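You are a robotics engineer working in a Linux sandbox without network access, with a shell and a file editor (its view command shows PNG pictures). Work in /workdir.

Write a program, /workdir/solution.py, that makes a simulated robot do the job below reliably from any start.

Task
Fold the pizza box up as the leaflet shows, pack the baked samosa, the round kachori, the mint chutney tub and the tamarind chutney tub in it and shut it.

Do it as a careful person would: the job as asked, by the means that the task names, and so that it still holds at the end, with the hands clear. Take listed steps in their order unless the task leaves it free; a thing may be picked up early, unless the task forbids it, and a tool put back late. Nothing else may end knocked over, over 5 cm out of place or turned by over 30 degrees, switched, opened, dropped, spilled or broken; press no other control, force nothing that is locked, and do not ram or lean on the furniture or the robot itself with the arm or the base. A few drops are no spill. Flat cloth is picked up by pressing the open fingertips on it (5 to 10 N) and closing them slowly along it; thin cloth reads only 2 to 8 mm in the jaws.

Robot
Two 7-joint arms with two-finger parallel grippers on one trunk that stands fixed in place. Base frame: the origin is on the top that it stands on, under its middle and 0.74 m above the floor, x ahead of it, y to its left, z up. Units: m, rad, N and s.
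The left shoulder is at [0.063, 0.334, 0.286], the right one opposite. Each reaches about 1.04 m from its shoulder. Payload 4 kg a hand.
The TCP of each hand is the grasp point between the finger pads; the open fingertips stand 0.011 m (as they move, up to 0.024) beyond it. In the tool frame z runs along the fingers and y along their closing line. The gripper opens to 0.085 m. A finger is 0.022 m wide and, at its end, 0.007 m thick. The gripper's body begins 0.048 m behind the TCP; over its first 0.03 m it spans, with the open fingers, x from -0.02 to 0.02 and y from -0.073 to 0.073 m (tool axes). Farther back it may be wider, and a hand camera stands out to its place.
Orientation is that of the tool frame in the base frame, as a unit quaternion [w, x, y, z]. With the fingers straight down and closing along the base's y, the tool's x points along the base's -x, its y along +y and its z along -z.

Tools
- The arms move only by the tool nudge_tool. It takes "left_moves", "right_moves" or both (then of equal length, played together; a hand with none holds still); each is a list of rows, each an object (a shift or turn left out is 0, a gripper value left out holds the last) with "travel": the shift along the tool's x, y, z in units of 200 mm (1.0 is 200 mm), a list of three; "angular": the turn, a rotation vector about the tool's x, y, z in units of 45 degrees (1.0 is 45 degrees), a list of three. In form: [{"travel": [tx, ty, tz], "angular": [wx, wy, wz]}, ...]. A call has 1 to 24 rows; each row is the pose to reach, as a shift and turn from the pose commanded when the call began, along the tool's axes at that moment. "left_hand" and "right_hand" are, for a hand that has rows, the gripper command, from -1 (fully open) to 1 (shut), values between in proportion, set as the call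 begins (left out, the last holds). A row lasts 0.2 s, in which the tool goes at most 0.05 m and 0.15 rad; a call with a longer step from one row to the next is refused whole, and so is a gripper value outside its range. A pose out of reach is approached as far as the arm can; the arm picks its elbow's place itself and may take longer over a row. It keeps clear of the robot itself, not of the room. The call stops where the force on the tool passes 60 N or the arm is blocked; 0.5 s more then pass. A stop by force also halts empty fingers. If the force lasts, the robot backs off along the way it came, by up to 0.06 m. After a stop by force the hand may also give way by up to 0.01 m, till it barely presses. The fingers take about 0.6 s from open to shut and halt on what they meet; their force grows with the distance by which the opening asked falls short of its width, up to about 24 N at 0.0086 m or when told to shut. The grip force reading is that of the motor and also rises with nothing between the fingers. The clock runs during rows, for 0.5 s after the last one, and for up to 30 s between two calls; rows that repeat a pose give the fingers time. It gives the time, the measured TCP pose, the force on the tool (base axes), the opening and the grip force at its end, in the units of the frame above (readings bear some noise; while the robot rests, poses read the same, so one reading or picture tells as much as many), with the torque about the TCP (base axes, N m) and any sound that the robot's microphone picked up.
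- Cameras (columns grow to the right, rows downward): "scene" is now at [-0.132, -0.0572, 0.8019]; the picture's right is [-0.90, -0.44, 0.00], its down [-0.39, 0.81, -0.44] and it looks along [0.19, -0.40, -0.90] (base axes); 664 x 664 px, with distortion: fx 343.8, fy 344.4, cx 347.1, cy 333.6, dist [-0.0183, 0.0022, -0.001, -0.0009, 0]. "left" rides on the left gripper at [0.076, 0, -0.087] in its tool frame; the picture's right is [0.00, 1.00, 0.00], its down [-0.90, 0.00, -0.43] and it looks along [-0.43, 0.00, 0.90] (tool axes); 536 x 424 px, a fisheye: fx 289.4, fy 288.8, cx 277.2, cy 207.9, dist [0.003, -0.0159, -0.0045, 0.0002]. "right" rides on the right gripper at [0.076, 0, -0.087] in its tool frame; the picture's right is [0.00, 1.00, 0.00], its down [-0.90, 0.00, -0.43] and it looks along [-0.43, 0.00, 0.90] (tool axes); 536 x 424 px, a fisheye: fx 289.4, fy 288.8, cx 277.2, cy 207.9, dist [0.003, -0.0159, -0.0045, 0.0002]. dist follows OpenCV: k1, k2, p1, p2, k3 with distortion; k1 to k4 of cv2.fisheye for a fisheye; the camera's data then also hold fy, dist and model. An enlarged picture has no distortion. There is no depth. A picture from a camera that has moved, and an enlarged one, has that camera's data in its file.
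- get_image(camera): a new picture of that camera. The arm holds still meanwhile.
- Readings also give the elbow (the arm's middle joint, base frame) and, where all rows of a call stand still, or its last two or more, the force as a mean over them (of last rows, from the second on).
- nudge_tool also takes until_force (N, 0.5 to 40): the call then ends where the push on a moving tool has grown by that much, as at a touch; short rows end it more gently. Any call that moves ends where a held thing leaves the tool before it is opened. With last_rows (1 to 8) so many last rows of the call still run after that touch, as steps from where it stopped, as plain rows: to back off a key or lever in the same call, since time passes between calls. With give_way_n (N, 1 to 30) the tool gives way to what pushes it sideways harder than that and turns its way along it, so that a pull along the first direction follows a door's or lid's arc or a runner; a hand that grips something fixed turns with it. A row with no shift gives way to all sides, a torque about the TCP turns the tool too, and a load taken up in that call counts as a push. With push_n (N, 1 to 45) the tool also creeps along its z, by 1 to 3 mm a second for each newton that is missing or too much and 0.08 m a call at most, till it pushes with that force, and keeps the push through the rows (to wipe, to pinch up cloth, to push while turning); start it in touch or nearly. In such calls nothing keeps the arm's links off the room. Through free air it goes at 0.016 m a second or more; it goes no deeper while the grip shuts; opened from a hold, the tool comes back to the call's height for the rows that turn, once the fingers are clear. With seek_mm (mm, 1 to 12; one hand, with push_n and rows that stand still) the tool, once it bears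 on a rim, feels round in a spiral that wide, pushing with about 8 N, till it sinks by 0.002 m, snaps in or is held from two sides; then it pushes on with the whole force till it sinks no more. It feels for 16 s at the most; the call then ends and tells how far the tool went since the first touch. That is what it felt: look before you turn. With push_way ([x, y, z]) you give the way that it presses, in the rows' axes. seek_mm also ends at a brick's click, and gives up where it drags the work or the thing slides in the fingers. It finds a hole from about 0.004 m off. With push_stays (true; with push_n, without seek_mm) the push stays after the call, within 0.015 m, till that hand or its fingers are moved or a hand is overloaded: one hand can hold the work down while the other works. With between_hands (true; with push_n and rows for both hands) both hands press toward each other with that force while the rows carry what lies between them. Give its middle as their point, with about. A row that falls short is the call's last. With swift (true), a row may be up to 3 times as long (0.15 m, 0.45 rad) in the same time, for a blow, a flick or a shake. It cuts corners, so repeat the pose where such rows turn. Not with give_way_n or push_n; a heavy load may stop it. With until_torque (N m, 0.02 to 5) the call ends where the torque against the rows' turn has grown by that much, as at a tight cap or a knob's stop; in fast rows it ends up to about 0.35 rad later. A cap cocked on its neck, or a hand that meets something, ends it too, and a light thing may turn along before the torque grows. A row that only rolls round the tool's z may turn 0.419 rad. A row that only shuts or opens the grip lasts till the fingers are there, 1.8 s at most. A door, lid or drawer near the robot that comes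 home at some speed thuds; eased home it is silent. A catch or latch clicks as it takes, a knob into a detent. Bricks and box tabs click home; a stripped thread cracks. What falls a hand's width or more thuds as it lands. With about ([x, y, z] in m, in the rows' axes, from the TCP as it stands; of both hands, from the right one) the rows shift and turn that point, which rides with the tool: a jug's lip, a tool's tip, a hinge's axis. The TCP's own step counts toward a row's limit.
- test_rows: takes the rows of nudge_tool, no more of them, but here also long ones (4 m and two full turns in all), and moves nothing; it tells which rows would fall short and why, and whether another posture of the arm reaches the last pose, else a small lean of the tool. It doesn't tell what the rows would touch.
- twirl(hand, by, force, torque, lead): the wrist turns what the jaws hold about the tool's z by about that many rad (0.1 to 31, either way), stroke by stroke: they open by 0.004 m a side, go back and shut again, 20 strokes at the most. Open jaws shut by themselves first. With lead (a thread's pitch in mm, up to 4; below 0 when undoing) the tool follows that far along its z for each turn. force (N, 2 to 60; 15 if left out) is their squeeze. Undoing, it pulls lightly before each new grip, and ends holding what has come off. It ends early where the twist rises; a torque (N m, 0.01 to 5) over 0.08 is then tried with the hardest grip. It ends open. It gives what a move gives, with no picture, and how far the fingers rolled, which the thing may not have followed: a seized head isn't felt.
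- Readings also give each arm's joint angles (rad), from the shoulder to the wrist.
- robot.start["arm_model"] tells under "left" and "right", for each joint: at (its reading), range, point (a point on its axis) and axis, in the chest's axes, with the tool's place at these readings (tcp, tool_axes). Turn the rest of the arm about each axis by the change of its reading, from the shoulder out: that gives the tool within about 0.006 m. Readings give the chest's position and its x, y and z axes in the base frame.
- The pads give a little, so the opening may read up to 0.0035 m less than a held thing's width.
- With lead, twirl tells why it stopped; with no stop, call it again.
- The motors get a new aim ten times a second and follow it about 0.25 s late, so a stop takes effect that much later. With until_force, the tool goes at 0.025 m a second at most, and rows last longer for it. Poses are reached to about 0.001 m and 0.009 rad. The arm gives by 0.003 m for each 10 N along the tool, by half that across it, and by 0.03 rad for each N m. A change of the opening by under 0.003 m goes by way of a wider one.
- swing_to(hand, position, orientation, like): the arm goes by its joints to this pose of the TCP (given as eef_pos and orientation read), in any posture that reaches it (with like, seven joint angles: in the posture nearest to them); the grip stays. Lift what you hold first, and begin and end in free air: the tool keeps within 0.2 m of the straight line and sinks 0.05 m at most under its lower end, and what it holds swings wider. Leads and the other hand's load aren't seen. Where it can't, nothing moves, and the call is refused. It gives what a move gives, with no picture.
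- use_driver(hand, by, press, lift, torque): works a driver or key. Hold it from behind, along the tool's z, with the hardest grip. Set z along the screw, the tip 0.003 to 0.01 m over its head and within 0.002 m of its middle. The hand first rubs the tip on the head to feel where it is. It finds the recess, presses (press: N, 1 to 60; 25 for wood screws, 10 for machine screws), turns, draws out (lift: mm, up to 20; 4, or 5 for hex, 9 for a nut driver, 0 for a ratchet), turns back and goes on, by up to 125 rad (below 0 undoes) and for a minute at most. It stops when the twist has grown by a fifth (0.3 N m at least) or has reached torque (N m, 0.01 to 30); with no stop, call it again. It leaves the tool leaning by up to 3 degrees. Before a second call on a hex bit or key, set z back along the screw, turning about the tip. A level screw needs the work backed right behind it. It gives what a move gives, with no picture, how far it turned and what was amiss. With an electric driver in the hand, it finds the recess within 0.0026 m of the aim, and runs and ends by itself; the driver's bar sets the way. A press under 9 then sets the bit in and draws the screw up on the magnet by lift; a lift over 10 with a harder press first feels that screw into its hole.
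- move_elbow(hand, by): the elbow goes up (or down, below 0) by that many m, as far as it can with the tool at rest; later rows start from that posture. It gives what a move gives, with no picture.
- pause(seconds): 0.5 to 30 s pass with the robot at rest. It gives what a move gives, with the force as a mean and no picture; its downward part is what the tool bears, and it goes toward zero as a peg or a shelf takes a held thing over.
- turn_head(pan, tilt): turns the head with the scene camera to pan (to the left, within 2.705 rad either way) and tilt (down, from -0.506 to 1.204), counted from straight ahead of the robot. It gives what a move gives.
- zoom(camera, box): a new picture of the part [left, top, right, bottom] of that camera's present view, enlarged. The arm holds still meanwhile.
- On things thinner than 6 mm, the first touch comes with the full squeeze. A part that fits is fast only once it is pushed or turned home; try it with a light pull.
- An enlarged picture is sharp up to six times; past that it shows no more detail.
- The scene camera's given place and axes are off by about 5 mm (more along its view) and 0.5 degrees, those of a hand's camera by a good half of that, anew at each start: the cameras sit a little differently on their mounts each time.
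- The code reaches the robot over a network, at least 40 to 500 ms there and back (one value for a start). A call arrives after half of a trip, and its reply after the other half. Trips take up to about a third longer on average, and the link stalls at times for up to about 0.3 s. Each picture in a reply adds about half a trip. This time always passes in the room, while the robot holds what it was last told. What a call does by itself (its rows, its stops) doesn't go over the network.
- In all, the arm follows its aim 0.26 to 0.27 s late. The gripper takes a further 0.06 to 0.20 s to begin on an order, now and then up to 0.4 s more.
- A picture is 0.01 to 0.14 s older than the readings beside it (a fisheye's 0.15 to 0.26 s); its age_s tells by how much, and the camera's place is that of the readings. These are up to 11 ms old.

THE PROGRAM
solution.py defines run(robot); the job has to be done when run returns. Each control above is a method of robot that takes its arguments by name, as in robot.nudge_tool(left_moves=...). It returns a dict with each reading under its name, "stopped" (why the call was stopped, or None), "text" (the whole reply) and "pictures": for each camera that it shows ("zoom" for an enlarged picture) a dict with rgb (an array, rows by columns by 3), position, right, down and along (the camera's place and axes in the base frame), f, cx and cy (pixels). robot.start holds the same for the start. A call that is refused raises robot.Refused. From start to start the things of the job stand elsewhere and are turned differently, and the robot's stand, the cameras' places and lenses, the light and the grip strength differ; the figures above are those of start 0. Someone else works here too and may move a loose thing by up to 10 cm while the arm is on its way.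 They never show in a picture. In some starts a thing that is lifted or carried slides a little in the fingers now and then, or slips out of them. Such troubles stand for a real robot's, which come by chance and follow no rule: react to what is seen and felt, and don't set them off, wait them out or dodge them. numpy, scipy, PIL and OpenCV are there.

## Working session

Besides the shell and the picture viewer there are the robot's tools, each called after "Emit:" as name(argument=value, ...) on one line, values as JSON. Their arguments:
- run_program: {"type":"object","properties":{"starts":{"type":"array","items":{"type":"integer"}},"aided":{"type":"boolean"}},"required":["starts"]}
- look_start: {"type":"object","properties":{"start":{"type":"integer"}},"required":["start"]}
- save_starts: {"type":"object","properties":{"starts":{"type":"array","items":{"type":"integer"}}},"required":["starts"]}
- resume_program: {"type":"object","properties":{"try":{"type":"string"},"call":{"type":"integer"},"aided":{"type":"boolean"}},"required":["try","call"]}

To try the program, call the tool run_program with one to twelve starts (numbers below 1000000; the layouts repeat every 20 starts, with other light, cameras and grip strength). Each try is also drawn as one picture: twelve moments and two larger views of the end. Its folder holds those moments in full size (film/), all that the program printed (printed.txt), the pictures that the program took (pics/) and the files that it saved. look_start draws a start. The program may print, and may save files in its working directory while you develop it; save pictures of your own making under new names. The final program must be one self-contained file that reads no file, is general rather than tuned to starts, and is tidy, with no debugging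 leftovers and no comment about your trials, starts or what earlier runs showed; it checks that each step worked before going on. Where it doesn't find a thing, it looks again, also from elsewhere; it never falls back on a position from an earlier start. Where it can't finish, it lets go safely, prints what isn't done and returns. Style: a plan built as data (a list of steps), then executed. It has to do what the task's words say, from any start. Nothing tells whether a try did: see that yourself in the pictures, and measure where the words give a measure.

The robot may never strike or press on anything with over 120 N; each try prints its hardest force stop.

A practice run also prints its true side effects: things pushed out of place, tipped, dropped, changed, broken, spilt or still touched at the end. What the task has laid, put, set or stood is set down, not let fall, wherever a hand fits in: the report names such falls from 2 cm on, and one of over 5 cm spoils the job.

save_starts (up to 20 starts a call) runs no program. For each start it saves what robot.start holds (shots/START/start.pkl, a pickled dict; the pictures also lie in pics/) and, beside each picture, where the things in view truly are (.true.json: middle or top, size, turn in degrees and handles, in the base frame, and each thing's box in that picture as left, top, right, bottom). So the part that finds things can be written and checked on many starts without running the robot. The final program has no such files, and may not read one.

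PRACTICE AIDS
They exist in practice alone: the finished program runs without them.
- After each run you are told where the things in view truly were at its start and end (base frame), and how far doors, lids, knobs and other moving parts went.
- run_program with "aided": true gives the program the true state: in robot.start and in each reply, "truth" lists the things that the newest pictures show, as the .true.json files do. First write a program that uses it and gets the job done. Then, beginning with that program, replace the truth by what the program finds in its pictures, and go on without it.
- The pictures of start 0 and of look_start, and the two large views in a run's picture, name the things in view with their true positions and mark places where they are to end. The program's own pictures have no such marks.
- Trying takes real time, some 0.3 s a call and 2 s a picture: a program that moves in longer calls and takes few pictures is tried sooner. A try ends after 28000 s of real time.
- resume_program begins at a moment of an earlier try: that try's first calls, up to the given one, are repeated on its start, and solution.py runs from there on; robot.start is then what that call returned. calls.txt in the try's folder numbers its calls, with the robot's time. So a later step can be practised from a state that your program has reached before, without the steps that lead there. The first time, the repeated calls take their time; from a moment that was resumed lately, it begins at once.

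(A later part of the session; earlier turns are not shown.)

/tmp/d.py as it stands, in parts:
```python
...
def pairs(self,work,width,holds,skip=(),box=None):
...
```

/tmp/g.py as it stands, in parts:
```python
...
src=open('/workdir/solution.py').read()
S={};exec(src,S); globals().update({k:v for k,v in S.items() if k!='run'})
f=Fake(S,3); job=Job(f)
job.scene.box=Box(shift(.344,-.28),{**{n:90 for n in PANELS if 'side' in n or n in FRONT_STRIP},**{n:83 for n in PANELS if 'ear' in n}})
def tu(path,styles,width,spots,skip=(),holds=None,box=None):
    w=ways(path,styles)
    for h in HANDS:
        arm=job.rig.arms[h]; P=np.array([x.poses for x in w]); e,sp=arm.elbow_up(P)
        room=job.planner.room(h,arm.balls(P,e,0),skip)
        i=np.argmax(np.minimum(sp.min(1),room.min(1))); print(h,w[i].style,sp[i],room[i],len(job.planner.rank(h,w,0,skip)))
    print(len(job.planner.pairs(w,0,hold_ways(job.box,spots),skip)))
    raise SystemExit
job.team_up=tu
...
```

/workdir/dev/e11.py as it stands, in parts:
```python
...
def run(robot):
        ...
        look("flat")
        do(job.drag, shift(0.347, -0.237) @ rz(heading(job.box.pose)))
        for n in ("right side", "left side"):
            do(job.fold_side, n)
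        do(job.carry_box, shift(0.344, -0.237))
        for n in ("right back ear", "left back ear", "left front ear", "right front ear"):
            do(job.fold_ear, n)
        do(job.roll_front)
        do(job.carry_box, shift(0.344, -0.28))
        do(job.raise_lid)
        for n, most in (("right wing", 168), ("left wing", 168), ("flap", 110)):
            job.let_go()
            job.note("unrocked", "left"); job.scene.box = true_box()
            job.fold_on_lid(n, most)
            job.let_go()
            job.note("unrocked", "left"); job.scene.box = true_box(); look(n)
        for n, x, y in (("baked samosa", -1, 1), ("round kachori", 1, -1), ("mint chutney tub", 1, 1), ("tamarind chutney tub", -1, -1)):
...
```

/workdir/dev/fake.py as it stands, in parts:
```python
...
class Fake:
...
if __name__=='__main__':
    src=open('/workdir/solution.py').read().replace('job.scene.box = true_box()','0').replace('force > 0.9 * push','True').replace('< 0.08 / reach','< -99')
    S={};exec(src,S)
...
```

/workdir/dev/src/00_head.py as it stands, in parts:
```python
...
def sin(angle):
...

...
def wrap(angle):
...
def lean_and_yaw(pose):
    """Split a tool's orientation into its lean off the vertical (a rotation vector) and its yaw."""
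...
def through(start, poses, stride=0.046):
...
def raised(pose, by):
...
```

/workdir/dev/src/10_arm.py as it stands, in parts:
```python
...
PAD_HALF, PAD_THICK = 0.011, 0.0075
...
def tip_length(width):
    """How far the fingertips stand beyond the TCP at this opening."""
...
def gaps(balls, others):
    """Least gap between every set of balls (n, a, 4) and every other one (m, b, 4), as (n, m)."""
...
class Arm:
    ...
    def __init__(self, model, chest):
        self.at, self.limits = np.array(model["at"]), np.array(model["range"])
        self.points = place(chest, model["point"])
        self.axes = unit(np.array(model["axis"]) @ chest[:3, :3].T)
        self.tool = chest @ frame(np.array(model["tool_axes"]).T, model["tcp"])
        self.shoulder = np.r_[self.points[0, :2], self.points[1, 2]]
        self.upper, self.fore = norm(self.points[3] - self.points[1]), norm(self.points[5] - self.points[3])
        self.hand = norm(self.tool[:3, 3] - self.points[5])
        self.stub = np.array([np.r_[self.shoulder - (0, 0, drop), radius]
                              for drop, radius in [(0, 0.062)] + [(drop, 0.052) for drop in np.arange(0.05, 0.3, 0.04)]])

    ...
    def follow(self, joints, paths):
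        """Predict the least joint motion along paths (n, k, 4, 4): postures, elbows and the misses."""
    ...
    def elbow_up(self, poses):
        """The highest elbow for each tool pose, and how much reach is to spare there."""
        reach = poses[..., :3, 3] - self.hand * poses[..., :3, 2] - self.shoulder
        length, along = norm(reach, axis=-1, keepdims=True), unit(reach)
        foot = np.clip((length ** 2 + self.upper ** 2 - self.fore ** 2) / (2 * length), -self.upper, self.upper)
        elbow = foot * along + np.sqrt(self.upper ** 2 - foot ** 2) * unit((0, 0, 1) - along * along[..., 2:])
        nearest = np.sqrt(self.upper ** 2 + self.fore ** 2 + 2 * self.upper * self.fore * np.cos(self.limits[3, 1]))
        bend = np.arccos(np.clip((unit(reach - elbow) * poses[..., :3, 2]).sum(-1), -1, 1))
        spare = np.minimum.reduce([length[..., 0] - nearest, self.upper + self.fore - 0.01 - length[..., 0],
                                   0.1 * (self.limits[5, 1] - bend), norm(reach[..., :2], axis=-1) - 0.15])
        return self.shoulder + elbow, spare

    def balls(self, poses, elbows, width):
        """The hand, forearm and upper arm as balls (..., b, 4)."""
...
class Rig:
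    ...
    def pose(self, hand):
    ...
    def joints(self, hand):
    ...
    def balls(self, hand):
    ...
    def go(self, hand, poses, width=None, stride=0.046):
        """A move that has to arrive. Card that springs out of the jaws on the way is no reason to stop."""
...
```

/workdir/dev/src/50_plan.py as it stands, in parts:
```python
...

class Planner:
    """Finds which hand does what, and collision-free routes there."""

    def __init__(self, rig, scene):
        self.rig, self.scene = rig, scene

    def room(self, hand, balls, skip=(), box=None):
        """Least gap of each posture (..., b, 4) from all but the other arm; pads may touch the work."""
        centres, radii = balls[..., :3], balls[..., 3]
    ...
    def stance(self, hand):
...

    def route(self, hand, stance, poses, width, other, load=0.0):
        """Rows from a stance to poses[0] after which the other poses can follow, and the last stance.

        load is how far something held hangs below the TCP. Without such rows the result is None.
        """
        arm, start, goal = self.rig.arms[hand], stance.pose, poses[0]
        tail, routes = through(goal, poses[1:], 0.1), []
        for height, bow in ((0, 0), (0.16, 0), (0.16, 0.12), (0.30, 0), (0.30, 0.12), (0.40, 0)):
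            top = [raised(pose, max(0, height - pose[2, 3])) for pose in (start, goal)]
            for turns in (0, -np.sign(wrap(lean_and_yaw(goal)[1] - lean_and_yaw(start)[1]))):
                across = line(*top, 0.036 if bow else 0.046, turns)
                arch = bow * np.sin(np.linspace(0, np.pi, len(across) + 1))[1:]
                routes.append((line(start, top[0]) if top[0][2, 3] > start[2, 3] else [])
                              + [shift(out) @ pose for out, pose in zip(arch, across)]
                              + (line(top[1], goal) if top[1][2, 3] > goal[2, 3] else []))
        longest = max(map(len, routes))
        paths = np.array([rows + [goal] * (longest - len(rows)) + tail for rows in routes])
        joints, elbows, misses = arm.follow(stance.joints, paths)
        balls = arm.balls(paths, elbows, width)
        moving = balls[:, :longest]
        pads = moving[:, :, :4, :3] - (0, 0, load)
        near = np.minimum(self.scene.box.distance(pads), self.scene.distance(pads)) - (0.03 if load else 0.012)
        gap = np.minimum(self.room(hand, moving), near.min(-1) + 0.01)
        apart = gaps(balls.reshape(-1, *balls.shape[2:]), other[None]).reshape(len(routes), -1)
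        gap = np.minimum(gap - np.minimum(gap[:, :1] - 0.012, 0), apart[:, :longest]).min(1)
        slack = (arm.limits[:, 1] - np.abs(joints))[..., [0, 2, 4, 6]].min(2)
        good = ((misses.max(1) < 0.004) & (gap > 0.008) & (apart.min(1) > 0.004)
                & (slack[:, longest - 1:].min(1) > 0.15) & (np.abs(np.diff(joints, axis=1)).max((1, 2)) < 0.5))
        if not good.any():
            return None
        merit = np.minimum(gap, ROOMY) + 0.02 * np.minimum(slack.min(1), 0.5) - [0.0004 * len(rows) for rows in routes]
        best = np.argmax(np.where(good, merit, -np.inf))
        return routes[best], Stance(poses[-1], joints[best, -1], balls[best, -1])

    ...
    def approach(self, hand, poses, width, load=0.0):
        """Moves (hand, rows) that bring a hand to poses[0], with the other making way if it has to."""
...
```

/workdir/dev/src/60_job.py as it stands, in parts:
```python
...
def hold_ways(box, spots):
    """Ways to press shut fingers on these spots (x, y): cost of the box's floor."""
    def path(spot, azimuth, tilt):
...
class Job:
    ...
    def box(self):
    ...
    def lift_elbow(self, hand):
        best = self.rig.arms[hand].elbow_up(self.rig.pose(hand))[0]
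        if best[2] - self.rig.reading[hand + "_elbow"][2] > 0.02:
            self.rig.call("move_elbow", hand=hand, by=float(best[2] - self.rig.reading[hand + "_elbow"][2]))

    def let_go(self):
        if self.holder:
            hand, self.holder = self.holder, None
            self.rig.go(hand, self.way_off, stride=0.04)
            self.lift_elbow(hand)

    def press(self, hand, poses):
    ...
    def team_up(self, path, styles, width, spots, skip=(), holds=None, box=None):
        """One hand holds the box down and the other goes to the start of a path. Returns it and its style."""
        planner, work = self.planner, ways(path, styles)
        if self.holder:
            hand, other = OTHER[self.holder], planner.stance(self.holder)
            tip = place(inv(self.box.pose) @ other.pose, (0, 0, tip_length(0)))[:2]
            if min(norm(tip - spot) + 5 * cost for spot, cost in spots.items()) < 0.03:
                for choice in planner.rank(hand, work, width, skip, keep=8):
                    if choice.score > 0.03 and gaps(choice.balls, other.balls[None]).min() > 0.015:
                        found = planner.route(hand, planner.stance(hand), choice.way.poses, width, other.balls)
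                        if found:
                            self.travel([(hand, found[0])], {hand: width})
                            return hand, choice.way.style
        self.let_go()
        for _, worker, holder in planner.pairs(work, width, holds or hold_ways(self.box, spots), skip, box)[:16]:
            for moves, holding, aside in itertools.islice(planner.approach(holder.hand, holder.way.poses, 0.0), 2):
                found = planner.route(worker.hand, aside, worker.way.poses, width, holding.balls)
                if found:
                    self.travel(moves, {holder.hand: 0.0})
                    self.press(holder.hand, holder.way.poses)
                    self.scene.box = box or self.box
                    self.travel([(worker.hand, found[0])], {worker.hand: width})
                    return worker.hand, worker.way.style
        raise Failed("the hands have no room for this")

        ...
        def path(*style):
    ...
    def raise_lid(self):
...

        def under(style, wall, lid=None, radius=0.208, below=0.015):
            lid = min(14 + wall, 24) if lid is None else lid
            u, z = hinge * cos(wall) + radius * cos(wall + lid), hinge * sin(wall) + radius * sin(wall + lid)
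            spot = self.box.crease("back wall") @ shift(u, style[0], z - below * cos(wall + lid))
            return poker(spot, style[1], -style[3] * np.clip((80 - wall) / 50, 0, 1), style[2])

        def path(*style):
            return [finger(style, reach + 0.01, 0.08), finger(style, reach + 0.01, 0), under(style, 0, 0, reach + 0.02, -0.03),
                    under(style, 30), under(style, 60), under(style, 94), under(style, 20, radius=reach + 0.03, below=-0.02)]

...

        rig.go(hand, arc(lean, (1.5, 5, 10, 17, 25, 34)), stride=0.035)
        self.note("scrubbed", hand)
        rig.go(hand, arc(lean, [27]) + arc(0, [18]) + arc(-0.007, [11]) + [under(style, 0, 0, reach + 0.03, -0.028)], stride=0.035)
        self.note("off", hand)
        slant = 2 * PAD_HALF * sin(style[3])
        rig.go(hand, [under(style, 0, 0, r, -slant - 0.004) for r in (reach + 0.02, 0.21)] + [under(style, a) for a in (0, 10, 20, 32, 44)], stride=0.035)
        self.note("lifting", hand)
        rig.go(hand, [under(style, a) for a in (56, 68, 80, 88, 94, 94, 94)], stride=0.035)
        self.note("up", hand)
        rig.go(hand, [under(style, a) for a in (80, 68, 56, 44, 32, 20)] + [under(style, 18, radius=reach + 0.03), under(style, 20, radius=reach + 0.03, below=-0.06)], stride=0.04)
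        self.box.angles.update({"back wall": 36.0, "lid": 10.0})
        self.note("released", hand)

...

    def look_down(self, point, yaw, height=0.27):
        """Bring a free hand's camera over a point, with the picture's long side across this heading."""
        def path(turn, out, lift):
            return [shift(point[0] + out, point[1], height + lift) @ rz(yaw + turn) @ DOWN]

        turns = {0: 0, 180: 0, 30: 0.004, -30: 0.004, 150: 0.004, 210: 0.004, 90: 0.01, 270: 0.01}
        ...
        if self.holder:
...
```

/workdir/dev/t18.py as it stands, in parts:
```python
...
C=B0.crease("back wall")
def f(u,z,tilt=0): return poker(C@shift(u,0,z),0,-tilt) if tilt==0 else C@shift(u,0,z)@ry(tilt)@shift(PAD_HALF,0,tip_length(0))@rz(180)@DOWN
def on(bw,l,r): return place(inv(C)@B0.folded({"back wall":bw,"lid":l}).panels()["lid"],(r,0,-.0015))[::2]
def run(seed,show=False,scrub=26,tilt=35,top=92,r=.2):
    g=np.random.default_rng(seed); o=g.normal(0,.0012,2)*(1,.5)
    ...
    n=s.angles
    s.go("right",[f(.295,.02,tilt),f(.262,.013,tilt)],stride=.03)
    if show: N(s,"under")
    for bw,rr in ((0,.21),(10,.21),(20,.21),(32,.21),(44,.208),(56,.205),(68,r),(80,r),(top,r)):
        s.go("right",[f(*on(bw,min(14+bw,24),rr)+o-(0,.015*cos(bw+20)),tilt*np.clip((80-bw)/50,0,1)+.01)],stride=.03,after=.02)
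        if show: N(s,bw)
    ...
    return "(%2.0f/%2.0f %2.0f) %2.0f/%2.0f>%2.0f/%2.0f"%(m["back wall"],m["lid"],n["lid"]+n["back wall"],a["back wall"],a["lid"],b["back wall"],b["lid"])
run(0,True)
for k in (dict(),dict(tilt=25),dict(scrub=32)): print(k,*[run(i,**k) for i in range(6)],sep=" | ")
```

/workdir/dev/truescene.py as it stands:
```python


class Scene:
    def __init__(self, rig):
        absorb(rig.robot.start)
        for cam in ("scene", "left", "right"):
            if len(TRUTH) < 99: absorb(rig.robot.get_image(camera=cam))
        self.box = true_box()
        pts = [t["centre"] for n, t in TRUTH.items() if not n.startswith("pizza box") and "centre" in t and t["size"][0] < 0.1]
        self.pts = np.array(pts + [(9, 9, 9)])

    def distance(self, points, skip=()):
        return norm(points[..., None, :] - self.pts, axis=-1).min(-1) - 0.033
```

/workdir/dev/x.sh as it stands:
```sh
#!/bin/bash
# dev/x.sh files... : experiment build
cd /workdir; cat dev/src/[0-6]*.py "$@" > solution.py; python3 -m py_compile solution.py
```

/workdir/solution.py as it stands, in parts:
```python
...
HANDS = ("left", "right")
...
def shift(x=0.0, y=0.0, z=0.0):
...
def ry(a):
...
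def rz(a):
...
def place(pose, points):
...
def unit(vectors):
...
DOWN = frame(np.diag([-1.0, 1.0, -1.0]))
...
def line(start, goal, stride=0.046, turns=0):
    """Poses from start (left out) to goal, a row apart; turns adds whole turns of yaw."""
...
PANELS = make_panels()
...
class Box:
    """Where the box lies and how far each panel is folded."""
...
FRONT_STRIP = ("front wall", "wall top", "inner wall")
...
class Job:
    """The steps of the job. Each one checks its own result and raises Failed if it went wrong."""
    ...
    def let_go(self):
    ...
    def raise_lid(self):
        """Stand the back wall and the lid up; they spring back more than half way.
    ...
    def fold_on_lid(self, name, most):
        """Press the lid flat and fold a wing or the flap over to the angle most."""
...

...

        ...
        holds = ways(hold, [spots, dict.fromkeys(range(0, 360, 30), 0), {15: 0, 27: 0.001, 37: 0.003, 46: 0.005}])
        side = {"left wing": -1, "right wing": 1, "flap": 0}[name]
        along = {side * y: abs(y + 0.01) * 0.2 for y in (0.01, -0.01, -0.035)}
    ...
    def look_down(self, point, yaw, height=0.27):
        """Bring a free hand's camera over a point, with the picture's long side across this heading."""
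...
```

```bash
cd /tmp; cat >> /tmp/g.py <<'E'
E
python3 - <<'E'
s=open('/tmp/g.py').read()
s=s.replace("    raise SystemExit","""    for sc,wk,hd in job.planner.pairs(w,0,hold_ways(job.box,spots),skip):
        print(round(sc,3),wk.hand,wk.way.style,hd.way.style,gaps(wk.balls,hd.balls[-1:]).round(3).ravel())
        for moves,holding,aside in itertools.islice(job.planner.approach(hd.hand,hd.way.poses,0.0),1):
            print('   ',len(moves),job.planner.route(wk.hand,aside,wk.way.poses,0,holding.balls) is not None)
    raise SystemExit""")
s=s.replace("S={};exec","src=src.replace('        if not good.any():','        if not good.any(): print(hand,misses.max(1).round(3)[::3],gap.round(3)[::3],apart.min(1).round(3)[::3],slack[:,longest-1:].min(1).round(2)[::3])\\n        if not good.any():')\nS={};exec")
open('/tmp/g.py','w').write(s)
E
python3 /tmp/g.py | head -30
```

```text
left (0.04, 0, 1, 25) [0.1071 0.0862 0.0132 0.1273 0.0924 0.0121 0.112 ] [0.0768 0.043  0.0315 0.206  0.1762 0.131  0.1838] 6
right (0.04, -12, 1, 25) [0.1283 0.1468 0.068  0.0644 0.0866 0.0406 0.046 ] [0.0763 0.0453 0.0364 0.1332 0.1994 0.1164 0.1191] 38
12
0.097 left (0.04, 0, 1, 25) ((0, -0.04), 270, 27) [0.356 0.351 0.409 0.269 0.178 0.046 0.337]
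right [0.    0.318 0.002 0.301] [ 0.064 -0.04   0.064 -0.026] [0.19  0.172 0.156 0.156] [0.06 0.   0.   0.  ]
left [0. 0. 0. 0.] [0.157 0.157 0.157 0.13 ] [0.157 0.157 0.157 0.13 ] [0.1 0.1 0.1 0.1]
right [0.    0.318 0.002 0.301] [ 0.064 -0.04   0.064 -0.026] [0.186 0.173 0.154 0.154] [0.06 0.   0.   0.  ]
right [0.    0.318 0.002 0.301] [ 0.064 -0.04   0.064 -0.026] [0.293 0.276 0.258 0.258] [0.06 0.   0.   0.  ]
right [0.    0.318 0.002 0.301] [ 0.064 -0.04   0.064 -0.026] [0.344 0.336 0.324 0.324] [0.06 0.   0.   0.  ]
left [0.017 0.017 0.017 0.017] [0.035 0.035 0.035 0.037] [0.035 0.035 0.035 0.037] [0. 0. 0. 0.]
right [0.    0.318 0.002 0.301] [ 0.064 -0.04   0.059 -0.026] [0.077 0.064 0.059 0.059] [0.06 0.   0.   0.  ]
0.097 left (0.04, 0, -1, 25) ((0, -0.04), 270, 27) [0.299 0.296 0.362 0.269 0.177 0.039 0.337]
right [0.    0.318 0.002 0.301] [ 0.064 -0.04   0.064 -0.026] [0.19  0.172 0.156 0.156] [0.06 0.   0.   0.  ]
left [0. 0. 0. 0.] [0.157 0.157 0.157 0.13 ] [0.157 0.157 0.157 0.13 ] [0.1 0.1 0.1 0.1]
right [0.    0.318 0.002 0.301] [ 0.064 -0.04   0.064 -0.026] [0.186 0.173 0.154 0.154] [0.06 0.   0.   0.  ]
right [0.    0.318 0.002 0.301] [ 0.064 -0.04   0.064 -0.026] [0.293 0.276 0.258 0.258] [0.06 0.   0.   0.  ]
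right [0.    0.318 0.002 0.301] [ 0.064 -0.04   0.064 -0.026] [0.344 0.336 0.324 0.324] [0.06 0.   0.   0.  ]
left [0.017 0.017 0.017 0.017] [0.035 0.035 0.035 0.037] [0.035 0.035 0.035 0.037] [0. 0. 0. 0.]
right [0.    0.318 0.002 0.301] [ 0.064 -0.04   0.059 -0.026] [0.077 0.064 0.059 0.059] [0.06 0.   0.   0.  ]
0.094 left (0.04, 0, 1, 25) ((0, -0.01), 270, 37) [0.351 0.347 0.397 0.264 0.173 0.069 0.332]
right [0.009 0.33  0.02  0.278] [ 0.086 -0.035  0.086 -0.03 ] [0.19  0.173 0.156 0.156] [0. 0. 0. 0.]
left [0. 0. 0. 0.] [0.157 0.157 0.157 0.13 ] [0.157 0.157 0.157 0.13 ] [0.1 0.1 0.1 0.1]
right [0.009 0.33  0.02  0.278] [ 0.086 -0.035  0.086 -0.03 ] [0.184 0.172 0.154 0.154] [0. 0. 0. 0.]
right [0.009 0.33  0.02  0.278] [ 0.086 -0.035  0.086 -0.03 ] [0.293 0.276 0.258 0.258] [0. 0. 0. 0.]
right [0.009 0.33  0.02  0.278] [ 0.086 -0.035  0.086 -0.03 ] [0.342 0.318 0.324 0.321] [0. 0. 0. 0.]
left [0.017 0.017 0.017 0.017] [0.035 0.035 0.035 0.037] [0.035 0.035 0.035 0.037] [0. 0. 0. 0.]
right [0.009 0.33  0.02  0.278] [ 0.077 -0.035  0.059 -0.03 ] [0.077 0.064 0.059 0.059] [0. 0. 0. 0.]
0.094 left (0.04, 0, -1, 25) ((0, -0.01), 270, 37) [0.295 0.292 0.357 0.264 0.173 0.038 0.332]
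right [0.009 0.33  0.02  0.278] [ 0.086 -0.035  0.086 -0.03 ] [0.19  0.173 0.156 0.156] [0. 0. 0. 0.]
left [0. 0. 0. 0.] [0.157 0.157 0.157 0.13 ] [0.157 0.157 0.157 0.13 ] [0.1 0.1 0.1 0.1]Exception ignored on flushing sys.stdout:
BrokenPipeError: [Errno 32] Broken pipe
```

```bash
cd /workdir; python3 - <<'E'
p='dev/src/10_arm.py'; s=open(p).read()
s=s.replace('''        self.stub = np''','''        self.wrist_axis = unit(np.cross(self.points[5] - self.points[3], self.tool[:3, 2])) @ self.tool[:3, :3]
        self.stub = np''')
s=s.replace('''        """The highest elbow for each tool pose, and how much reach is to spare there."""''','''        """The highest elbow for each tool pose of paths (..., k, 4, 4), and how much reach is to spare there."""''')
s=s.replace('''        spare = np.minimum.reduce([length[..., 0] - nearest, self.upper + self.fore - 0.01 - length[..., 0],
                                   0.1 * (self.limits[5, 1] - bend), norm(reach[..., :2], axis=-1) - 0.15])
''','''        wrist_axis = (np.cross(reach - elbow, poses[..., :3, 2])[..., None] * poses[..., :3, :3]).sum(-2)
        roll = np.arctan2(np.cross(wrist_axis, self.wrist_axis)[..., 2], wrist_axis @ self.wrist_axis)
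        roll = np.unwrap((self.at[6] + roll * (self.axes[6] @ self.tool[:3, 2]) + np.pi) % (2 * np.pi) - np.pi)
        spare = np.minimum.reduce([length[..., 0] - nearest, self.upper + self.fore - 0.01 - length[..., 0],
                                   0.1 * (self.limits[5, 1] - bend), norm(reach[..., :2], axis=-1) - 0.15,
                                   0.06 * (self.limits[6, 1] - 0.13 - np.abs(roll))])
        self.roll = roll
''')
open(p,'w').write(s)
p='dev/src/60_job.py'; s=open(p).read()
s=s.replace("elbow_up(self.rig.pose(hand))[0]","elbow_up(self.rig.pose(hand)[None])[0][0]")
open(p,'w').write(s)
E
dev/x.sh dev/aid.py dev/truescene.py dev/e11.py; cat > /tmp/h.py <<'E'
import sys; sys.path.insert(0,'/workdir/dev')
from fake import *
S={};exec(open('/workdir/solution.py').read(),S); globals().update({k:v for k,v in S.items() if k!='run'})
for st in range(20):
  f=Fake(S,st); out=[]
  for h in HANDS:
    arm=f.rig.arms[h]; P=f.rig.aim[h]; G=shift(.3,.1 if h=='left' else -.1,.05)@rz(140)@ry(25)@DOWN
    rows=np.array([line(P,G)]); q,e,m=arm.follow(f.rig.joints(h),rows); el,sp=arm.elbow_up(rows)
    out+=[f.rig.joints(h).round(1), np.r_[q[0,-1,6],arm.roll[0,-1],m.max()].round(2)]
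  print(st,*out)
E
cd /tmp; python3 h.py;  time python3 /workdir/dev/fake.py 3 | tail -22
```

```text
0 [ 0.6  0.8 -0.2  0.6  0.1  1.8  2.4] [ 0.35 -3.13  0.07] [-0.1  0.5  0.6  1.4 -0.3  1.3 -2.4] [-2.42 -2.56  0.  ]
1 [ 0.7  0.5 -0.3  1.4  0.2  1.3  2.1] [ 0.12 -3.13  0.07] [-0.2  0.2  0.5  1.6 -0.1  1.3 -2.4] [-2.7  -2.55  0.  ]
2 [ 0.8  0.4  0.   1.5 -0.   1.2  2.3] [ 0.47 -3.13  0.07] [-0.   0.2  0.6  1.6 -0.1  1.3 -2.5] [-2.65 -2.55  0.  ]
3 [ 0.5  0.5  1.1  1.4 -0.5  1.5 -2.6] [-3.05 -3.14  0.21] [ 0.7  0.4 -0.1  1.5  0.   1.2  2.3] [3.05 3.73 0.04]
4 [ 0.6  0.8 -0.2  0.8  0.1  1.6  2.4] [ 0.41 -3.13  0.07] [ 0.2  0.5  0.9  1.5 -0.4  1.3 -2.5] [-2.23 -2.56  0.  ]
5 [ 0.8  0.6  0.1  0.8 -0.   1.7  2.4] [ 0.47 -3.13  0.07] [-1.5  0.4  0.1  1.4 -0.   1.3 -1.5] [-1.02 -2.55  0.12]
6 [ 0.8  0.5 -0.1  1.4  0.1  1.2  2.2] [ 0.32 -3.13  0.07] [-0.4  0.3  0.3  1.6 -0.1  1.3 -2.4] [-2.77 -2.55  0.  ]
7 [-0.8  0.5 -1.6  1.7  0.5  1.5  2.2] [-0.41  3.15  0.08] [ 0.2  0.5 -0.5  1.6  0.3  1.2  2.4] [3.05 3.73 0.03]
8 [ 1.   0.4  0.1  1.2 -0.1  1.5  2.3] [ 0.43 -3.13  0.07] [-0.4  0.4  0.3  1.4 -0.1  1.3 -2.4] [-2.75 -2.55  0.  ]
9 [ 0.6  0.9 -0.3  0.5  0.2  1.8  2.4] [ 0.24 -3.13  0.07] [-0.4  0.4  0.4  1.5 -0.2  1.3 -2.4] [-2.7  -2.55  0.  ]
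10 [ 0.6  0.9 -0.3  0.5  0.2  1.8  2.4] [ 0.24 -3.13  0.07] [-0.6  0.4  0.2  1.4 -0.1  1.4 -2.4] [-2.83 -2.55  0.  ]
11 [ 0.3  0.7  1.1  1.3 -0.6  1.5 -2.4] [-3.05 -3.14  0.2 ] [ 0.5  0.5 -0.2  1.4  0.1  1.2  2.4] [3.05 3.73 0.03]
12 [ 0.6  0.7 -0.1  0.8  0.1  1.6  2.5] [ 0.4  -3.13  0.07] [-0.2  0.5  0.5  1.4 -0.2  1.3 -2.4] [-2.58 -2.55  0.  ]
13 [ 0.3  0.4 -0.4  1.5  0.2  1.3  2.4] [ 0.24 -3.13  0.07] [ 0.7  0.4  1.1  1.7 -0.4  1.3 -2.7] [-2.   -2.55  0.  ]
14 [ 0.6  0.9 -0.3  0.5  0.2  1.8  2.4] [ 0.23 -3.13  0.07] [ 0.   0.5  0.7  1.4 -0.3  1.4 -2.4] [-2.39 -2.56  0.  ]
15 [ 0.7  0.5 -0.3  1.4  0.1  1.2  2.1] [ 0.22 -3.13  0.07] [ 0.1  0.3  0.8  1.6 -0.2  1.3 -2.5] [-2.47 -2.55  0.  ]
16 [ 0.6  0.8 -0.2  0.7  0.1  1.7  2.4] [ 0.36 -3.13  0.07] [-0.3  0.4  0.5  1.4 -0.2  1.4 -2.4] [-2.69 -2.55  0.  ]
17 [ 0.7  0.5 -0.3  1.4  0.2  1.3  2.1] [ 0.13 -3.13  0.07] [ 0.3  0.3  0.8  1.6 -0.2  1.3 -2.6] [-2.41 -2.55  0.  ]
18 [ 0.6  0.4 -0.4  1.4  0.2  1.3  2.2] [ 0.12 -3.13  0.07] [ 0.1  0.3  0.7  1.7 -0.2  1.2 -2.5] [-2.46 -2.55  0.  ]
19 [ 0.7  0.5  0.   1.3 -0.   1.3  2.5] [ 0.56 -3.13  0.06] [ 0.3  0.3  0.9  1.7 -0.2  1.2 -2.5] [-2.39 -2.55  0.  ]
start 3
-- drag
-- fold_side right side
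  team ('right', (0, 0, 0, 1)) holder [-0.035 -0.008 -0.004] [-0.23  0.39  0.89] cpu 1.8
-- fold_side left side
  team ('right', (0, 24, 0, 1)) holder [ 0.002 -0.004 -0.002] [0.52 0.3  0.8 ] cpu 2.4
-- carry_box
-- fold_ear right back ear
  team ('left', ((30, 0), 1)) holder [ 0.045 -0.039 -0.006] [-0.13  0.22  0.97] cpu 3.3
-- fold_ear left back ear
  team ('left', ((20, 0), 1)) holder [ 0.045 -0.039 -0.006] [-0.13  0.22  0.97] cpu 2.3
-- fold_ear left front ear
  team ('right', ((30, 10), -1)) holder [ 0.045  0.039 -0.006] [-0.13 -0.22  0.97] cpu 2.1
-- fold_ear right front ear
  team ('right', ((30, 0), 1)) holder [ 0.045  0.039 -0.006] [-0.13 -0.22  0.97] cpu 0.3
-- roll_front
  team ('right', (0, 0, 0, 1)) holder [ 0.008  0.045 -0.004] [-0.39  0.23  0.89] cpu 2.4
-- carry_box
-- raise_lid
FAILED the hands have no room for this
time 355.7999999999928
real	0m30.307s
user	0m48.627s
sys	0m0.405s
```

```bash
cd /tmp; sed -i 's/slack\[:,longest-1:\].min(1).round(2)\[::3\])/slack[:,longest-1:].min(1).round(2)[::3],joints[0,-1].round(2))/' g.py; python3 /tmp/g.py 2>&1 | cut -c1-200 | head -24
```

```text
left (0.04, 0, 1, 25) [0.0389 0.0389 0.0132 0.0691 0.0234 0.0111 0.0763] [0.0768 0.043  0.0315 0.206  0.1762 0.131  0.1838] 1
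right (0.04, -12, 1, 25) [0.1283 0.1468 0.068  0.0644 0.0866 0.0406 0.046 ] [0.0763 0.0453 0.0364 0.1332 0.1994 0.1164 0.1191] 29
2
0.076 left (0.04, 0, 1, 25) ((0.04, -0.04), 270, 27) [0.361 0.357 0.414 0.276 0.188 0.037 0.343]
left [0.02  0.515 0.021 0.58 ] [ 0.069 -0.056  0.077 -0.027] [0.011 0.011 0.011 0.011] [0.32 0.   0.33 0.62] [ 0.48  0.08 -0.01  2.17 -0.57  0.76 -1.67]
    1 False
0.064 left (0.04, 0, 1, 25) ((0.04, -0.01), 300, 37) [0.357 0.352 0.402 0.271 0.184 0.029 0.338]
left [0.02  0.515 0.021 0.58 ] [ 0.069 -0.056  0.077 -0.027] [0.016 0.016 0.016 0.016] [0.32 0.   0.33 0.62] [ 0.48  0.08 -0.01  2.17 -0.57  0.76 -1.67]
    1 False
```

```bash
cd /workdir; sed -i 's/shift(0.344, -0.28)/shift(0.344, -0.34)/' dev/e11.py; dev/x.sh dev/aid.py dev/truescene.py dev/e11.py; cd /tmp; time python3 /workdir/dev/fake.py 3 | tail -22
```

```text
start 3
-- drag
-- fold_side right side
  team ('right', (0, 0, 0, 1)) holder [-0.035 -0.008 -0.004] [-0.23  0.39  0.89] cpu 1.6
-- fold_side left side
  team ('right', (0, 24, 0, 1)) holder [ 0.002 -0.004 -0.002] [0.52 0.3  0.8 ] cpu 2.4
-- carry_box
-- fold_ear right back ear
  team ('left', ((30, 0), 1)) holder [ 0.045 -0.039 -0.006] [-0.13  0.22  0.97] cpu 3.3
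-- fold_ear left back ear
  team ('left', ((20, 0), 1)) holder [ 0.045 -0.039 -0.006] [-0.13  0.22  0.97] cpu 2.1
-- fold_ear left front ear
  team ('right', ((30, 10), -1)) holder [ 0.045  0.039 -0.006] [-0.13 -0.22  0.97] cpu 2.0
-- fold_ear right front ear
  team ('right', ((30, 0), 1)) holder [ 0.045  0.039 -0.006] [-0.13 -0.22  0.97] cpu 0.3
-- roll_front
  team ('right', (0, 0, 0, 1)) holder [ 0.008  0.045 -0.004] [-0.39  0.23  0.89] cpu 2.3
-- carry_box
-- raise_lid
FAILED the hands have no room for this
time 351.99999999999295
real	0m28.710s
user	0m49.082s
sys	0m0.356s
```

```bash
cd /tmp; for y in -.2 -.34 -.42; do sed "s/shift(.344,-.28)/shift(.344,$y)/" g.py > g2.py; python3 g2.py 2>&1 | cut -c1-200 | head -9; done
```

```text
left (0.04, 0, 1, 35) [0.0519 0.0403 0.0092 0.0602 0.0349 0.0142 0.0672] [ 0.0473 -0.0023  0.0107  0.1554  0.2074  0.1437  0.1371] 0
right (0.04, -24, 1, 25) [0.1172 0.1314 0.0384 0.055  0.0869 0.0285 0.0344] [0.0495 0.003  0.0095 0.0881 0.1319 0.1346 0.0797] 0
0
left (-0.04, -24, 1, 35) [ 0.0004  0.0424 -0.008   0.0943  0.0052 -0.0156  0.0713] [0.1179 0.0385 0.0099 0.1997 0.1504 0.1004 0.1965] 0
right (0.04, 0, 1, 25) [0.1254 0.1402 0.0751 0.0652 0.0775 0.079  0.0481] [0.1225 0.0465 0.0475 0.1692 0.179  0.124  0.1542] 40
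0
left (0.04, -24, 1, 25) [ 0.0071  0.0316  0.001  -0.0028 -0.0204 -0.0727 -0.0164] [0.1185 0.0385 0.0598 0.1388 0.0905 0.0607 0.1503] 0
right (0, 0, 1, 25) [0.1291 0.1291 0.09   0.0747 0.0817 0.0627 0.0589] [0.1265 0.0465 0.0672 0.2039 0.1764 0.1774 0.1871] 40
0
```

```bash
cd /workdir; python3 - <<'E'
p='dev/src/60_job.py'; s=open(p).read()
s=s.replace('''        def under(style, wall, lid=None, radius=0.208, below=0.015):
            lid = min(14 + wall, 24) if lid is None else lid
''','''        def under(style, wall, lid=None, radius=None, below=0.015):
            lid = min(14 + wall, 24) if lid is None else lid
            radius = radius or np.interp(wall, (40, 85), (0.208, 0.15))
''')
s=s.replace("-style[3] * np.clip((80 - wall) / 50, 0, 1), style[2])","-style[3], style[2])")
s=s.replace("under(style, 60), under(style, 94),","under(style, 60), under(style, 92),").replace("(56, 68, 80, 88, 94, 94, 94)","(56, 68, 80, 88, 92, 92, 92)")
open(p,'w').write(s)
s=open('dev/t18.py').read()
s=s.replace("((0,.21),(10,.21),(20,.21),(32,.21),(44,.208),(56,.205),(68,r),(80,r),(top,r))","[(a,np.interp(a,(40,85),(.208,.15))) for a in (0,10,20,32,44,56,68,80,88,top)]").replace("tilt*np.clip((80-bw)/50,0,1)+.01","tilt").replace("scrub=26","scrub=34").replace("run(0,True)\n","").replace(",dict(scrub=32)","").replace("f(.295,.02,tilt),f(.262,.013,tilt)","f(.295,.028,tilt),f(.262,.022*sin(tilt)+.005,tilt)").replace("@shift(PAD_HALF,0,tip_length(0))@rz(180)","@shift(PAD_HALF,0,tip_length(0))@rz(180)")
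open('dev/t18.py','w').write(s)
E
(cd dev; python3 t18.py); sed -i 's/shift(0.344, -0.34)/shift(0.344, -0.32)/' dev/e11.py;  dev/x.sh dev/aid.py dev/truescene.py dev/e11.py; cd /tmp; time python3 /workdir/dev/fake.py 3 | tail -17
```

```text
{} | ( 0/31  9) 40/84>13/36 | ( 0/32 10) 40/84>13/36 | ( 0/32 10) 33/91> 9/39 | ( 0/32  9) 30/93> 7/39 | ( 0/29  7) 30/93> 7/39 | ( 0/31  9) 29/95> 6/40
{'tilt': 25} | ( 0/31  9) 39/84>13/36 | ( 0/32 10) 40/84>13/36 | ( 0/32 10) 39/85>12/37 | ( 0/32  9) 28/95> 5/40 | ( 0/29  7) 31/91> 9/39 | ( 0/31  9) 24/99> 1/41
-- carry_box
-- fold_ear right back ear
  team ('left', ((30, 0), 1)) holder [ 0.045 -0.039 -0.006] [-0.13  0.22  0.97] cpu 3.4
-- fold_ear left back ear
  team ('left', ((20, 0), 1)) holder [ 0.045 -0.039 -0.006] [-0.13  0.22  0.97] cpu 2.3
-- fold_ear left front ear
  team ('right', ((30, 10), -1)) holder [ 0.045  0.039 -0.006] [-0.13 -0.22  0.97] cpu 1.9
-- fold_ear right front ear
  team ('right', ((30, 0), 1)) holder [ 0.045  0.039 -0.006] [-0.13 -0.22  0.97] cpu 0.3
-- roll_front
  team ('right', (0, 0, 0, 1)) holder [ 0.008  0.045 -0.004] [-0.39  0.23  0.89] cpu 2.0
-- carry_box
-- raise_lid
  team ('left', (0, 12, -1, 35)) holder [ 0.045 -0.031 -0.006] [-0.13 -0.22  0.97] cpu 1.0
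  team ('right', (-0.01, 0, 0, 1)) holder [-0.007  0.208  0.087] [-0.52 -0.75  0.41] cpu 1.0
FAILED no hand can get there
time 416.39999999999094
real	0m37.166s
user	1m4.952s
sys	0m0.436s
```

```bash
cd /workdir; sed -i 's/np.interp(a,(40,85),(.208,.15))/.208/' dev/t18.py; (cd dev; python3 t18.py; sed 's/(a,.208)/(a,np.interp(a,(10,32),(.208,.165)))/' t18.py > /tmp/t19.py; PYTHONPATH=. python3 /tmp/t19.py)
```

```text
{} | ( 0/31  9) 88/28>35/10 | ( 0/32 10) 87/29>35/10 | ( 0/32 10) 83/33>34/13 | ( 0/32  9) 84/33>34/12 | ( 0/29  7) 82/34>33/13 | ( 0/31  9) 80/37>32/15
{'tilt': 25} | ( 0/31  9) 88/28>35/10 | ( 0/32 10) 88/28>35/10 | ( 0/32 10) 87/29>35/10 | ( 0/32  9) 83/34>33/12 | ( 0/29  7) 88/25>36/ 7 | ( 0/31  9) 79/38>32/15Traceback (most recent call last):
  File "/tmp/t19.py", line 1, in <module>
    from t13 import *
  File "/workdir/dev/t13.py", line 1, in <module>
    from sim import *
  File "/workdir/dev/sim.py", line 2, in <module>
    import glob, numpy as np, mujoco, cv2
ModuleNotFoundError: No module named 'cv2'
```

```bash
cd /workdir; python3 - <<'E'
p='dev/src/60_job.py'; s=open(p).read()
s=s.replace('''radius=None, below=0.015):''','''radius=0.208, below=0.015):''').replace('''            radius = radius or np.interp(wall, (40, 85), (0.208, 0.15))
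''','')
s=s.replace('''            self.rig.go(hand, self.way_off, stride=0.04)
''','''            self.rig.go(hand, self.way_off, stride=0.04)
            self.box.pose = self.resting
''').replace('''                    self.scene.box = box or self.box
''','''                    self.resting, self.scene.box = self.box.pose, box or self.box
''')
open(p,'w').write(s)
E
dev/x.sh dev/aid.py dev/truescene.py dev/e11.py; cd /tmp; time python3 /workdir/dev/fake.py 3 | tail -14
```

```text
-- fold_ear left back ear
  team ('left', ((20, 0), 1)) holder [ 0.045 -0.039 -0.006] [-0.13  0.22  0.97] cpu 2.1
-- fold_ear left front ear
  team ('right', ((30, 10), -1)) holder [ 0.045  0.039 -0.006] [-0.13 -0.22  0.97] cpu 1.7
-- fold_ear right front ear
  team ('right', ((30, 0), 1)) holder [ 0.045  0.039 -0.006] [-0.13 -0.22  0.97] cpu 0.3
-- roll_front
  team ('right', (0, 0, 0, 1)) holder [ 0.008  0.045 -0.004] [-0.39  0.23  0.89] cpu 1.9
-- carry_box
-- raise_lid
  team ('left', (0, 12, -1, 35)) holder [ 0.045 -0.031 -0.006] [-0.13 -0.22  0.97] cpu 3.1
  team ('right', (-0.01, 0, 0, 1)) holder [-0.007  0.208  0.087] [-0.52 -0.75  0.41] cpu 1.0
FAILED no hand can get there
time 416.5999999999909
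real	0m36.871s
user	1m5.279s
sys	0m0.456s
```

```bash
cd /tmp; cat > g.py <<'E'
import sys; sys.path.insert(0,'/workdir/dev')
from fake import *
src=open('/workdir/solution.py').read().replace('force > 0.9 * push','True').replace('< 0.08 / reach','< -99')
src=src.replace('        if not good.any():','        if not good.any() and V: print(hand,misses.max(1).round(3)[::2],gap.round(3)[::2],apart.min(1).round(3)[::2],slack[:,longest-1:].min(1).round(2)[::2],joints[0,-1].round(2))\n        if not good.any():')
S={'V':0};exec(src,S); globals().update({k:v for k,v in S.items() if k!='run'})
Job.note=lambda *a:None
f=Fake(S,3); job=Job(f)
job.scene.box=Box(shift(.344,-.32),{**{n:90 for n in PANELS if 'side' in n or n in FRONT_STRIP},**{n:83 for n in PANELS if 'ear' in n}})
job.raise_lid()
for n,most in (("right wing", 168), ("left wing", 168), ("flap", 110)):
    job.let_go(); job.fold_on_lid(n,most); job.let_go(); print(job.box.pose, job.box.angles)
    S['V']=1
    print(job.look_down(place(job.box.pose, (0, 0.06, 0)), 0, .33)); S['V']=0
E
python3 g.py 2>&1 | cut -c1-220 | head -30
```

```text
  team ('left', (0, 12, -1, 35)) holder [ 0.    -0.029 -0.006] [-0.   -0.26  0.97] cpu 1.3
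  team ('right', (-0.01, 0, 0, 1)) holder [0.008 0.204 0.085] [-0.72 -0.46  0.52] cpu 9.8
[[ 1.     0.     0.     0.344]
 [ 0.     1.     0.    -0.32 ]
 [ 0.     0.     1.     0.   ]
 [ 0.     0.     0.     1.   ]] {'floor': 0.0, 'front wall': 90, 'wall top': 90, 'inner wall': 90, 'back wall': 36.0, 'lid': 5.0, 'flap': 0.0, 'right side': 90, 'right front ear': 83, 'right back ear': 83, 'right wing': 
right [0. 0. 0. 0. 0. 0.] [ 0.005 -0.002 -0.002 -0.001 -0.001 -0.001] [ 0.005 -0.002 -0.002 -0.001 -0.001 -0.001] [1.88 1.88 1.94 1.9  1.93 1.91] [ 1.18 -0.09  0.88  1.84  0.07  1.36 -0.32]
left [0.    0.    0.    0.007 0.    0.012] [-0.003 -0.015 -0.023 -0.053 -0.061 -0.081] [-0.003 -0.015 -0.023 -0.053 -0.061 -0.081] [0.02 0.02 0.18 0.   0.07 0.  ] [-0.09  0.14 -0.19  1.67  0.03  1.34  3.03]
left [0. 0. 0. 0. 0. 0.] [ 0.003 -0.015 -0.022 -0.053 -0.062 -0.082] [ 0.003 -0.015 -0.022 -0.053 -0.062 -0.082] [1.56 1.56 1.64 1.51 1.59 1.49] [ 0.1   0.13  0.02  1.67 -0.    1.34  1.49]
left [0. 0. 0. 0. 0. 0.] [ 0.003 -0.015 -0.015 -0.053 -0.062 -0.082] [ 0.003 -0.015 -0.015 -0.053 -0.062 -0.082] [1.48 1.48 1.43 1.5  1.46 1.51] [ 0.49  0.13  0.47  1.69 -0.06  1.34 -1.58]
left [0.14  0.14  0.095 0.01  0.121 0.   ] [-0.003 -0.015 -0.015 -0.053 -0.053 -0.081] [ 0.005 -0.015 -0.015 -0.053 -0.053 -0.081] [0.   0.   0.   0.   0.   0.13] [-1.5   0.59 -1.49  1.57  0.59  1.53  3.05]
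left [0. 0. 0. 0. 0. 0.] [ 0.005 -0.015 -0.015 -0.053 -0.053 -0.081] [ 0.017 -0.015 -0.015 -0.053 -0.053 -0.081] [0.53 0.52 0.88 1.23 0.77 1.44] [ 0.28  0.32  1.19  1.62 -0.3   1.4   2.52]
left [0.    0.    0.    0.    0.    0.025] [ 0.004 -0.015 -0.015 -0.053 -0.053 -0.081] [ 0.017 -0.015 -0.015 -0.053 -0.053 -0.081] [1.78 1.76 2.2  1.67 2.26 1.64] [ 0.32  0.35  1.28  1.62 -0.34  1.42 -0.57]
left [0.045 0.045 0.169 0.044 0.048 0.085] [ 0.001 -0.015 -0.015 -0.053 -0.053 -0.081] [ 0.011 -0.015 -0.015 -0.053 -0.053 -0.081] [0. 0. 0. 0. 0. 0.] [ 1.35 -1.16  1.01  1.47  1.14  2.04  3.05]
left [0.005 0.007 0.    0.02  0.    0.033] [-0.003 -0.015 -0.015 -0.053 -0.053 -0.081] [ 0.021 -0.015 -0.015 -0.053 -0.053 -0.081] [1.37 1.37 0.03 1.37 0.88 1.33] [ 1.31 -1.1   1.09  1.48  1.09  2.04  1.68]
left [0. 0. 0. 0. 0. 0.] [-0.003 -0.015 -0.015 -0.053 -0.053 -0.081] [ 0.021 -0.015 -0.015 -0.053 -0.053 -0.081] [1.65 1.66 1.87 1.72 0.96 1.71] [ 1.2  -0.85  1.4   1.48  0.86  1.75 -1.24]
left [0. 0. 0. 0. 0. 0.] [-0.011 -0.015 -0.067 -0.063 -0.081 -0.093] [-0.011 -0.015 -0.067 -0.063 -0.081 -0.093] [0.69 0.68 0.75 0.58 0.66 0.51] [-0.03  0.57 -0.87  1.24  0.42  1.52  2.36]
left [0. 0. 0. 0. 0. 0.] [-0.012 -0.015 -0.066 -0.063 -0.082 -0.09 ] [-0.012 -0.015 -0.066 -0.063 -0.082 -0.09 ] [2.11 2.1  2.17 2.03 2.1  1.98] [ 0.14  0.48 -0.51  1.25  0.23  1.47  0.94]
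left [0. 0. 0. 0. 0. 0.] [-0.011 -0.015 -0.045 -0.063 -0.082 -0.09 ] [-0.011 -0.015 -0.045 -0.063 -0.082 -0.09 ] [1.1  1.1  1.06 1.14 1.1  1.15] [ 0.54  0.43  0.16  1.27 -0.07  1.45 -1.96]
right [0. 0. 0. 0. 0. 0.] [ 0.004 -0.002 -0.002 -0.001 -0.001 -0.001] [ 0.004 -0.002 -0.002 -0.001 -0.001 -0.001] [1.86 1.86 1.94 1.89 1.93 1.9 ] [ 1.19 -0.12  0.85  1.66  0.09  1.55 -0.35]
left [0.    0.    0.    0.007 0.    0.012] [-0.003 -0.015 -0.023 -0.053 -0.061 -0.081] [-0.003 -0.015 -0.023 -0.053 -0.061 -0.081] [0.02 0.02 0.18 0.   0.07 0.  ] [-0.09  0.14 -0.19  1.67  0.03  1.34  3.03]
left [0. 0. 0. 0. 0. 0.] [ 0.003 -0.015 -0.022 -0.053 -0.062 -0.082] [ 0.003 -0.015 -0.022 -0.053 -0.062 -0.082] [1.56 1.56 1.64 1.51 1.59 1.49] [ 0.1   0.13  0.02  1.67 -0.    1.34  1.49]
left [0. 0. 0. 0. 0. 0.] [ 0.003 -0.015 -0.015 -0.053 -0.062 -0.082] [ 0.003 -0.015 -0.015 -0.053 -0.062 -0.082] [1.48 1.48 1.43 1.5  1.46 1.51] [ 0.49  0.13  0.47  1.69 -0.06  1.34 -1.58]
left [0.14  0.14  0.095 0.01  0.121 0.   ] [-0.003 -0.015 -0.015 -0.053 -0.053 -0.081] [ 0.005 -0.015 -0.015 -0.053 -0.053 -0.081] [0.   0.   0.   0.   0.   0.13] [-1.5   0.59 -1.49  1.57  0.59  1.53  3.05]
left [0. 0. 0. 0. 0. 0.] [ 0.005 -0.015 -0.015 -0.053 -0.053 -0.081] [ 0.017 -0.015 -0.015 -0.053 -0.053 -0.081] [0.53 0.52 0.88 1.23 0.77 1.44] [ 0.28  0.32  1.19  1.62 -0.3   1.4   2.52]
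left [0.    0.    0.    0.    0.    0.025] [ 0.004 -0.015 -0.015 -0.053 -0.053 -0.081] [ 0.017 -0.015 -0.015 -0.053 -0.053 -0.081] [1.78 1.76 2.2  1.67 2.26 1.64] [ 0.32  0.35  1.28  1.62 -0.34  1.42 -0.57]
left [0.045 0.045 0.169 0.044 0.048 0.085] [ 0.001 -0.015 -0.015 -0.053 -0.053 -0.081] [ 0.011 -0.015 -0.015 -0.053 -0.053 -0.081] [0. 0. 0. 0. 0. 0.] [ 1.35 -1.16  1.01  1.47  1.14  2.04  3.05]
left [0.005 0.007 0.    0.02  0.    0.033] [-0.003 -0.015 -0.015 -0.053 -0.053 -0.081] [ 0.021 -0.015 -0.015 -0.053 -0.053 -0.081] [1.37 1.37 0.03 1.37 0.88 1.33] [ 1.31 -1.1   1.09  1.48  1.09  2.04  1.68]
left [0. 0. 0. 0. 0. 0.] [-0.003 -0.015 -0.015 -0.053 -0.053 -0.081] [ 0.021 -0.015 -0.015 -0.053 -0.053 -0.081] [1.65 1.66 1.87 1.72 0.96 1.71] [ 1.2  -0.85  1.4   1.48  0.86  1.75 -1.24]
left [0. 0. 0. 0. 0. 0.] [-0.011 -0.015 -0.067 -0.063 -0.081 -0.093] [-0.011 -0.015 -0.067 -0.063 -0.081 -0.093] [0.69 0.68 0.75 0.58 0.66 0.51] [-0.03  0.57 -0.87  1.24  0.42  1.52  2.36]
```

```bash
cd /workdir; python3 - <<'E'
p='dev/src/50_plan.py'; s=open(p).read()
a=s.index("    def route("); b=s.index("        longest = max(map(len, routes))")
s=s[:a]+'''    def route(self, hand, stance, poses, width, other, load=0.0):
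        """Rows from a stance to poses[0] after which the other poses can follow, and the last stance.

        load is how far something held hangs below the TCP. Without such rows the result is None.
        """
        start, goal, side = stance.pose, poses[0], 1 if hand == "left" else -1
        direct = [rows for height, bow in ((0, 0), (0.16, 0), (0.16, 0.12), (0.30, 0), (0.30, 0.12), (0.40, 0))
                  for rows in crossings(start, goal, height, bow)]
        found = self.best_route(hand, stance, direct, poses, width, other, load)
        if not found:
            steps = (-0.1 * start[:3, 2], (0, 0.12 * side, 0.04), (0.1, 0.05 * side, 0.04))
            found = self.best_route(hand, stance, [
                line(start, shift(*step) @ start) + rows for step in steps for height in (0.16, 0.32)
                for rows in crossings(shift(*step) @ start, goal, height, 0)], poses, width, other, load)
        return found

    def best_route(self, hand, stance, routes, poses, width, other, load):
        arm, goal, tail = self.rig.arms[hand], poses[0], through(poses[0], poses[1:], 0.1)
'''+s[b:]
s=s.replace('''        gap = np.minimum(gap - np.minimum(gap[:, :1] - 0.012, 0), apart[:, :longest]).min(1)
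''','''        apart -= np.minimum(apart[:, :1] - 0.012, 0) * (np.arange(apart.shape[1]) < 3)
        gap = np.minimum(gap - np.minimum(gap[:, :1] - 0.012, 0), apart[:, :longest]).min(1)
''')
s=s.replace('''class Planner:''','''def crossings(start, goal, height, bow):
    """Rows up to a height, across in a bow away from the robot, and down, with the wrist turning either way."""
    top = [raised(pose, max(0, height - pose[2, 3])) for pose in (start, goal)]
    for turns in (0, -np.sign(wrap(lean_and_yaw(goal)[1] - lean_and_yaw(start)[1]))):
        across = line(*top, 0.036 if bow else 0.046, turns)
        arch = bow * np.sin(np.linspace(0, np.pi, len(across) + 1))[1:]
        yield ((line(start, top[0]) if top[0][2, 3] > start[2, 3] else [])
               + [shift(out) @ pose for out, pose in zip(arch, across)]
               + (line(top[1], goal) if top[1][2, 3] > goal[2, 3] else []))


class Planner:''')
open(p,'w').write(s)
p='dev/src/60_job.py'; s=open(p).read()
a=s.index("    def look_down")
s=s[:a]+s[a:].replace("OPEN","0.0")
open(p,'w').write(s)
E
dev/x.sh dev/aid.py dev/truescene.py dev/e11.py; cd /tmp; time python3 /workdir/dev/fake.py 3 | tail -18
```

```text
-- fold_ear right front ear
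  team ('right', ((30, 0), 1)) holder [ 0.045  0.039 -0.006] [-0.13 -0.22  0.97] cpu 0.4
-- roll_front
  team ('right', (0, 0, 0, 1)) holder [ 0.008  0.045 -0.004] [-0.39  0.23  0.89] cpu 1.0
-- carry_box
-- raise_lid
  team ('left', (0.04, 12, 1, 35)) holder [ 0.045 -0.001 -0.006] [-0.13 -0.22  0.97] cpu 2.3
  team ('right', (-0.01, 0, 0, 1)) holder [-0.007  0.208  0.087] [-0.52 -0.75  0.41] cpu 1.2
  team ('right', (0.01, 0, 0, 1)) holder [-0.007  0.203  0.08 ] [ 0.62 -0.15  0.77] cpu 1.3
  team ('left', (0.0, 0, 0, 1)) holder [-0.008  0.213  0.082] [ 0.39 -0.72  0.57] cpu 2.0
-- move_item baked samosa
-- move_item round kachori
-- move_item mint chutney tub
-- move_item tamarind chutney tub
FAILED no way to the box
-- shut
  shut left (0, 0, 1) (0, -20, 1)
time 618.0000000000005
real	0m49.239s
user	1m19.158s
sys	0m0.596s
```

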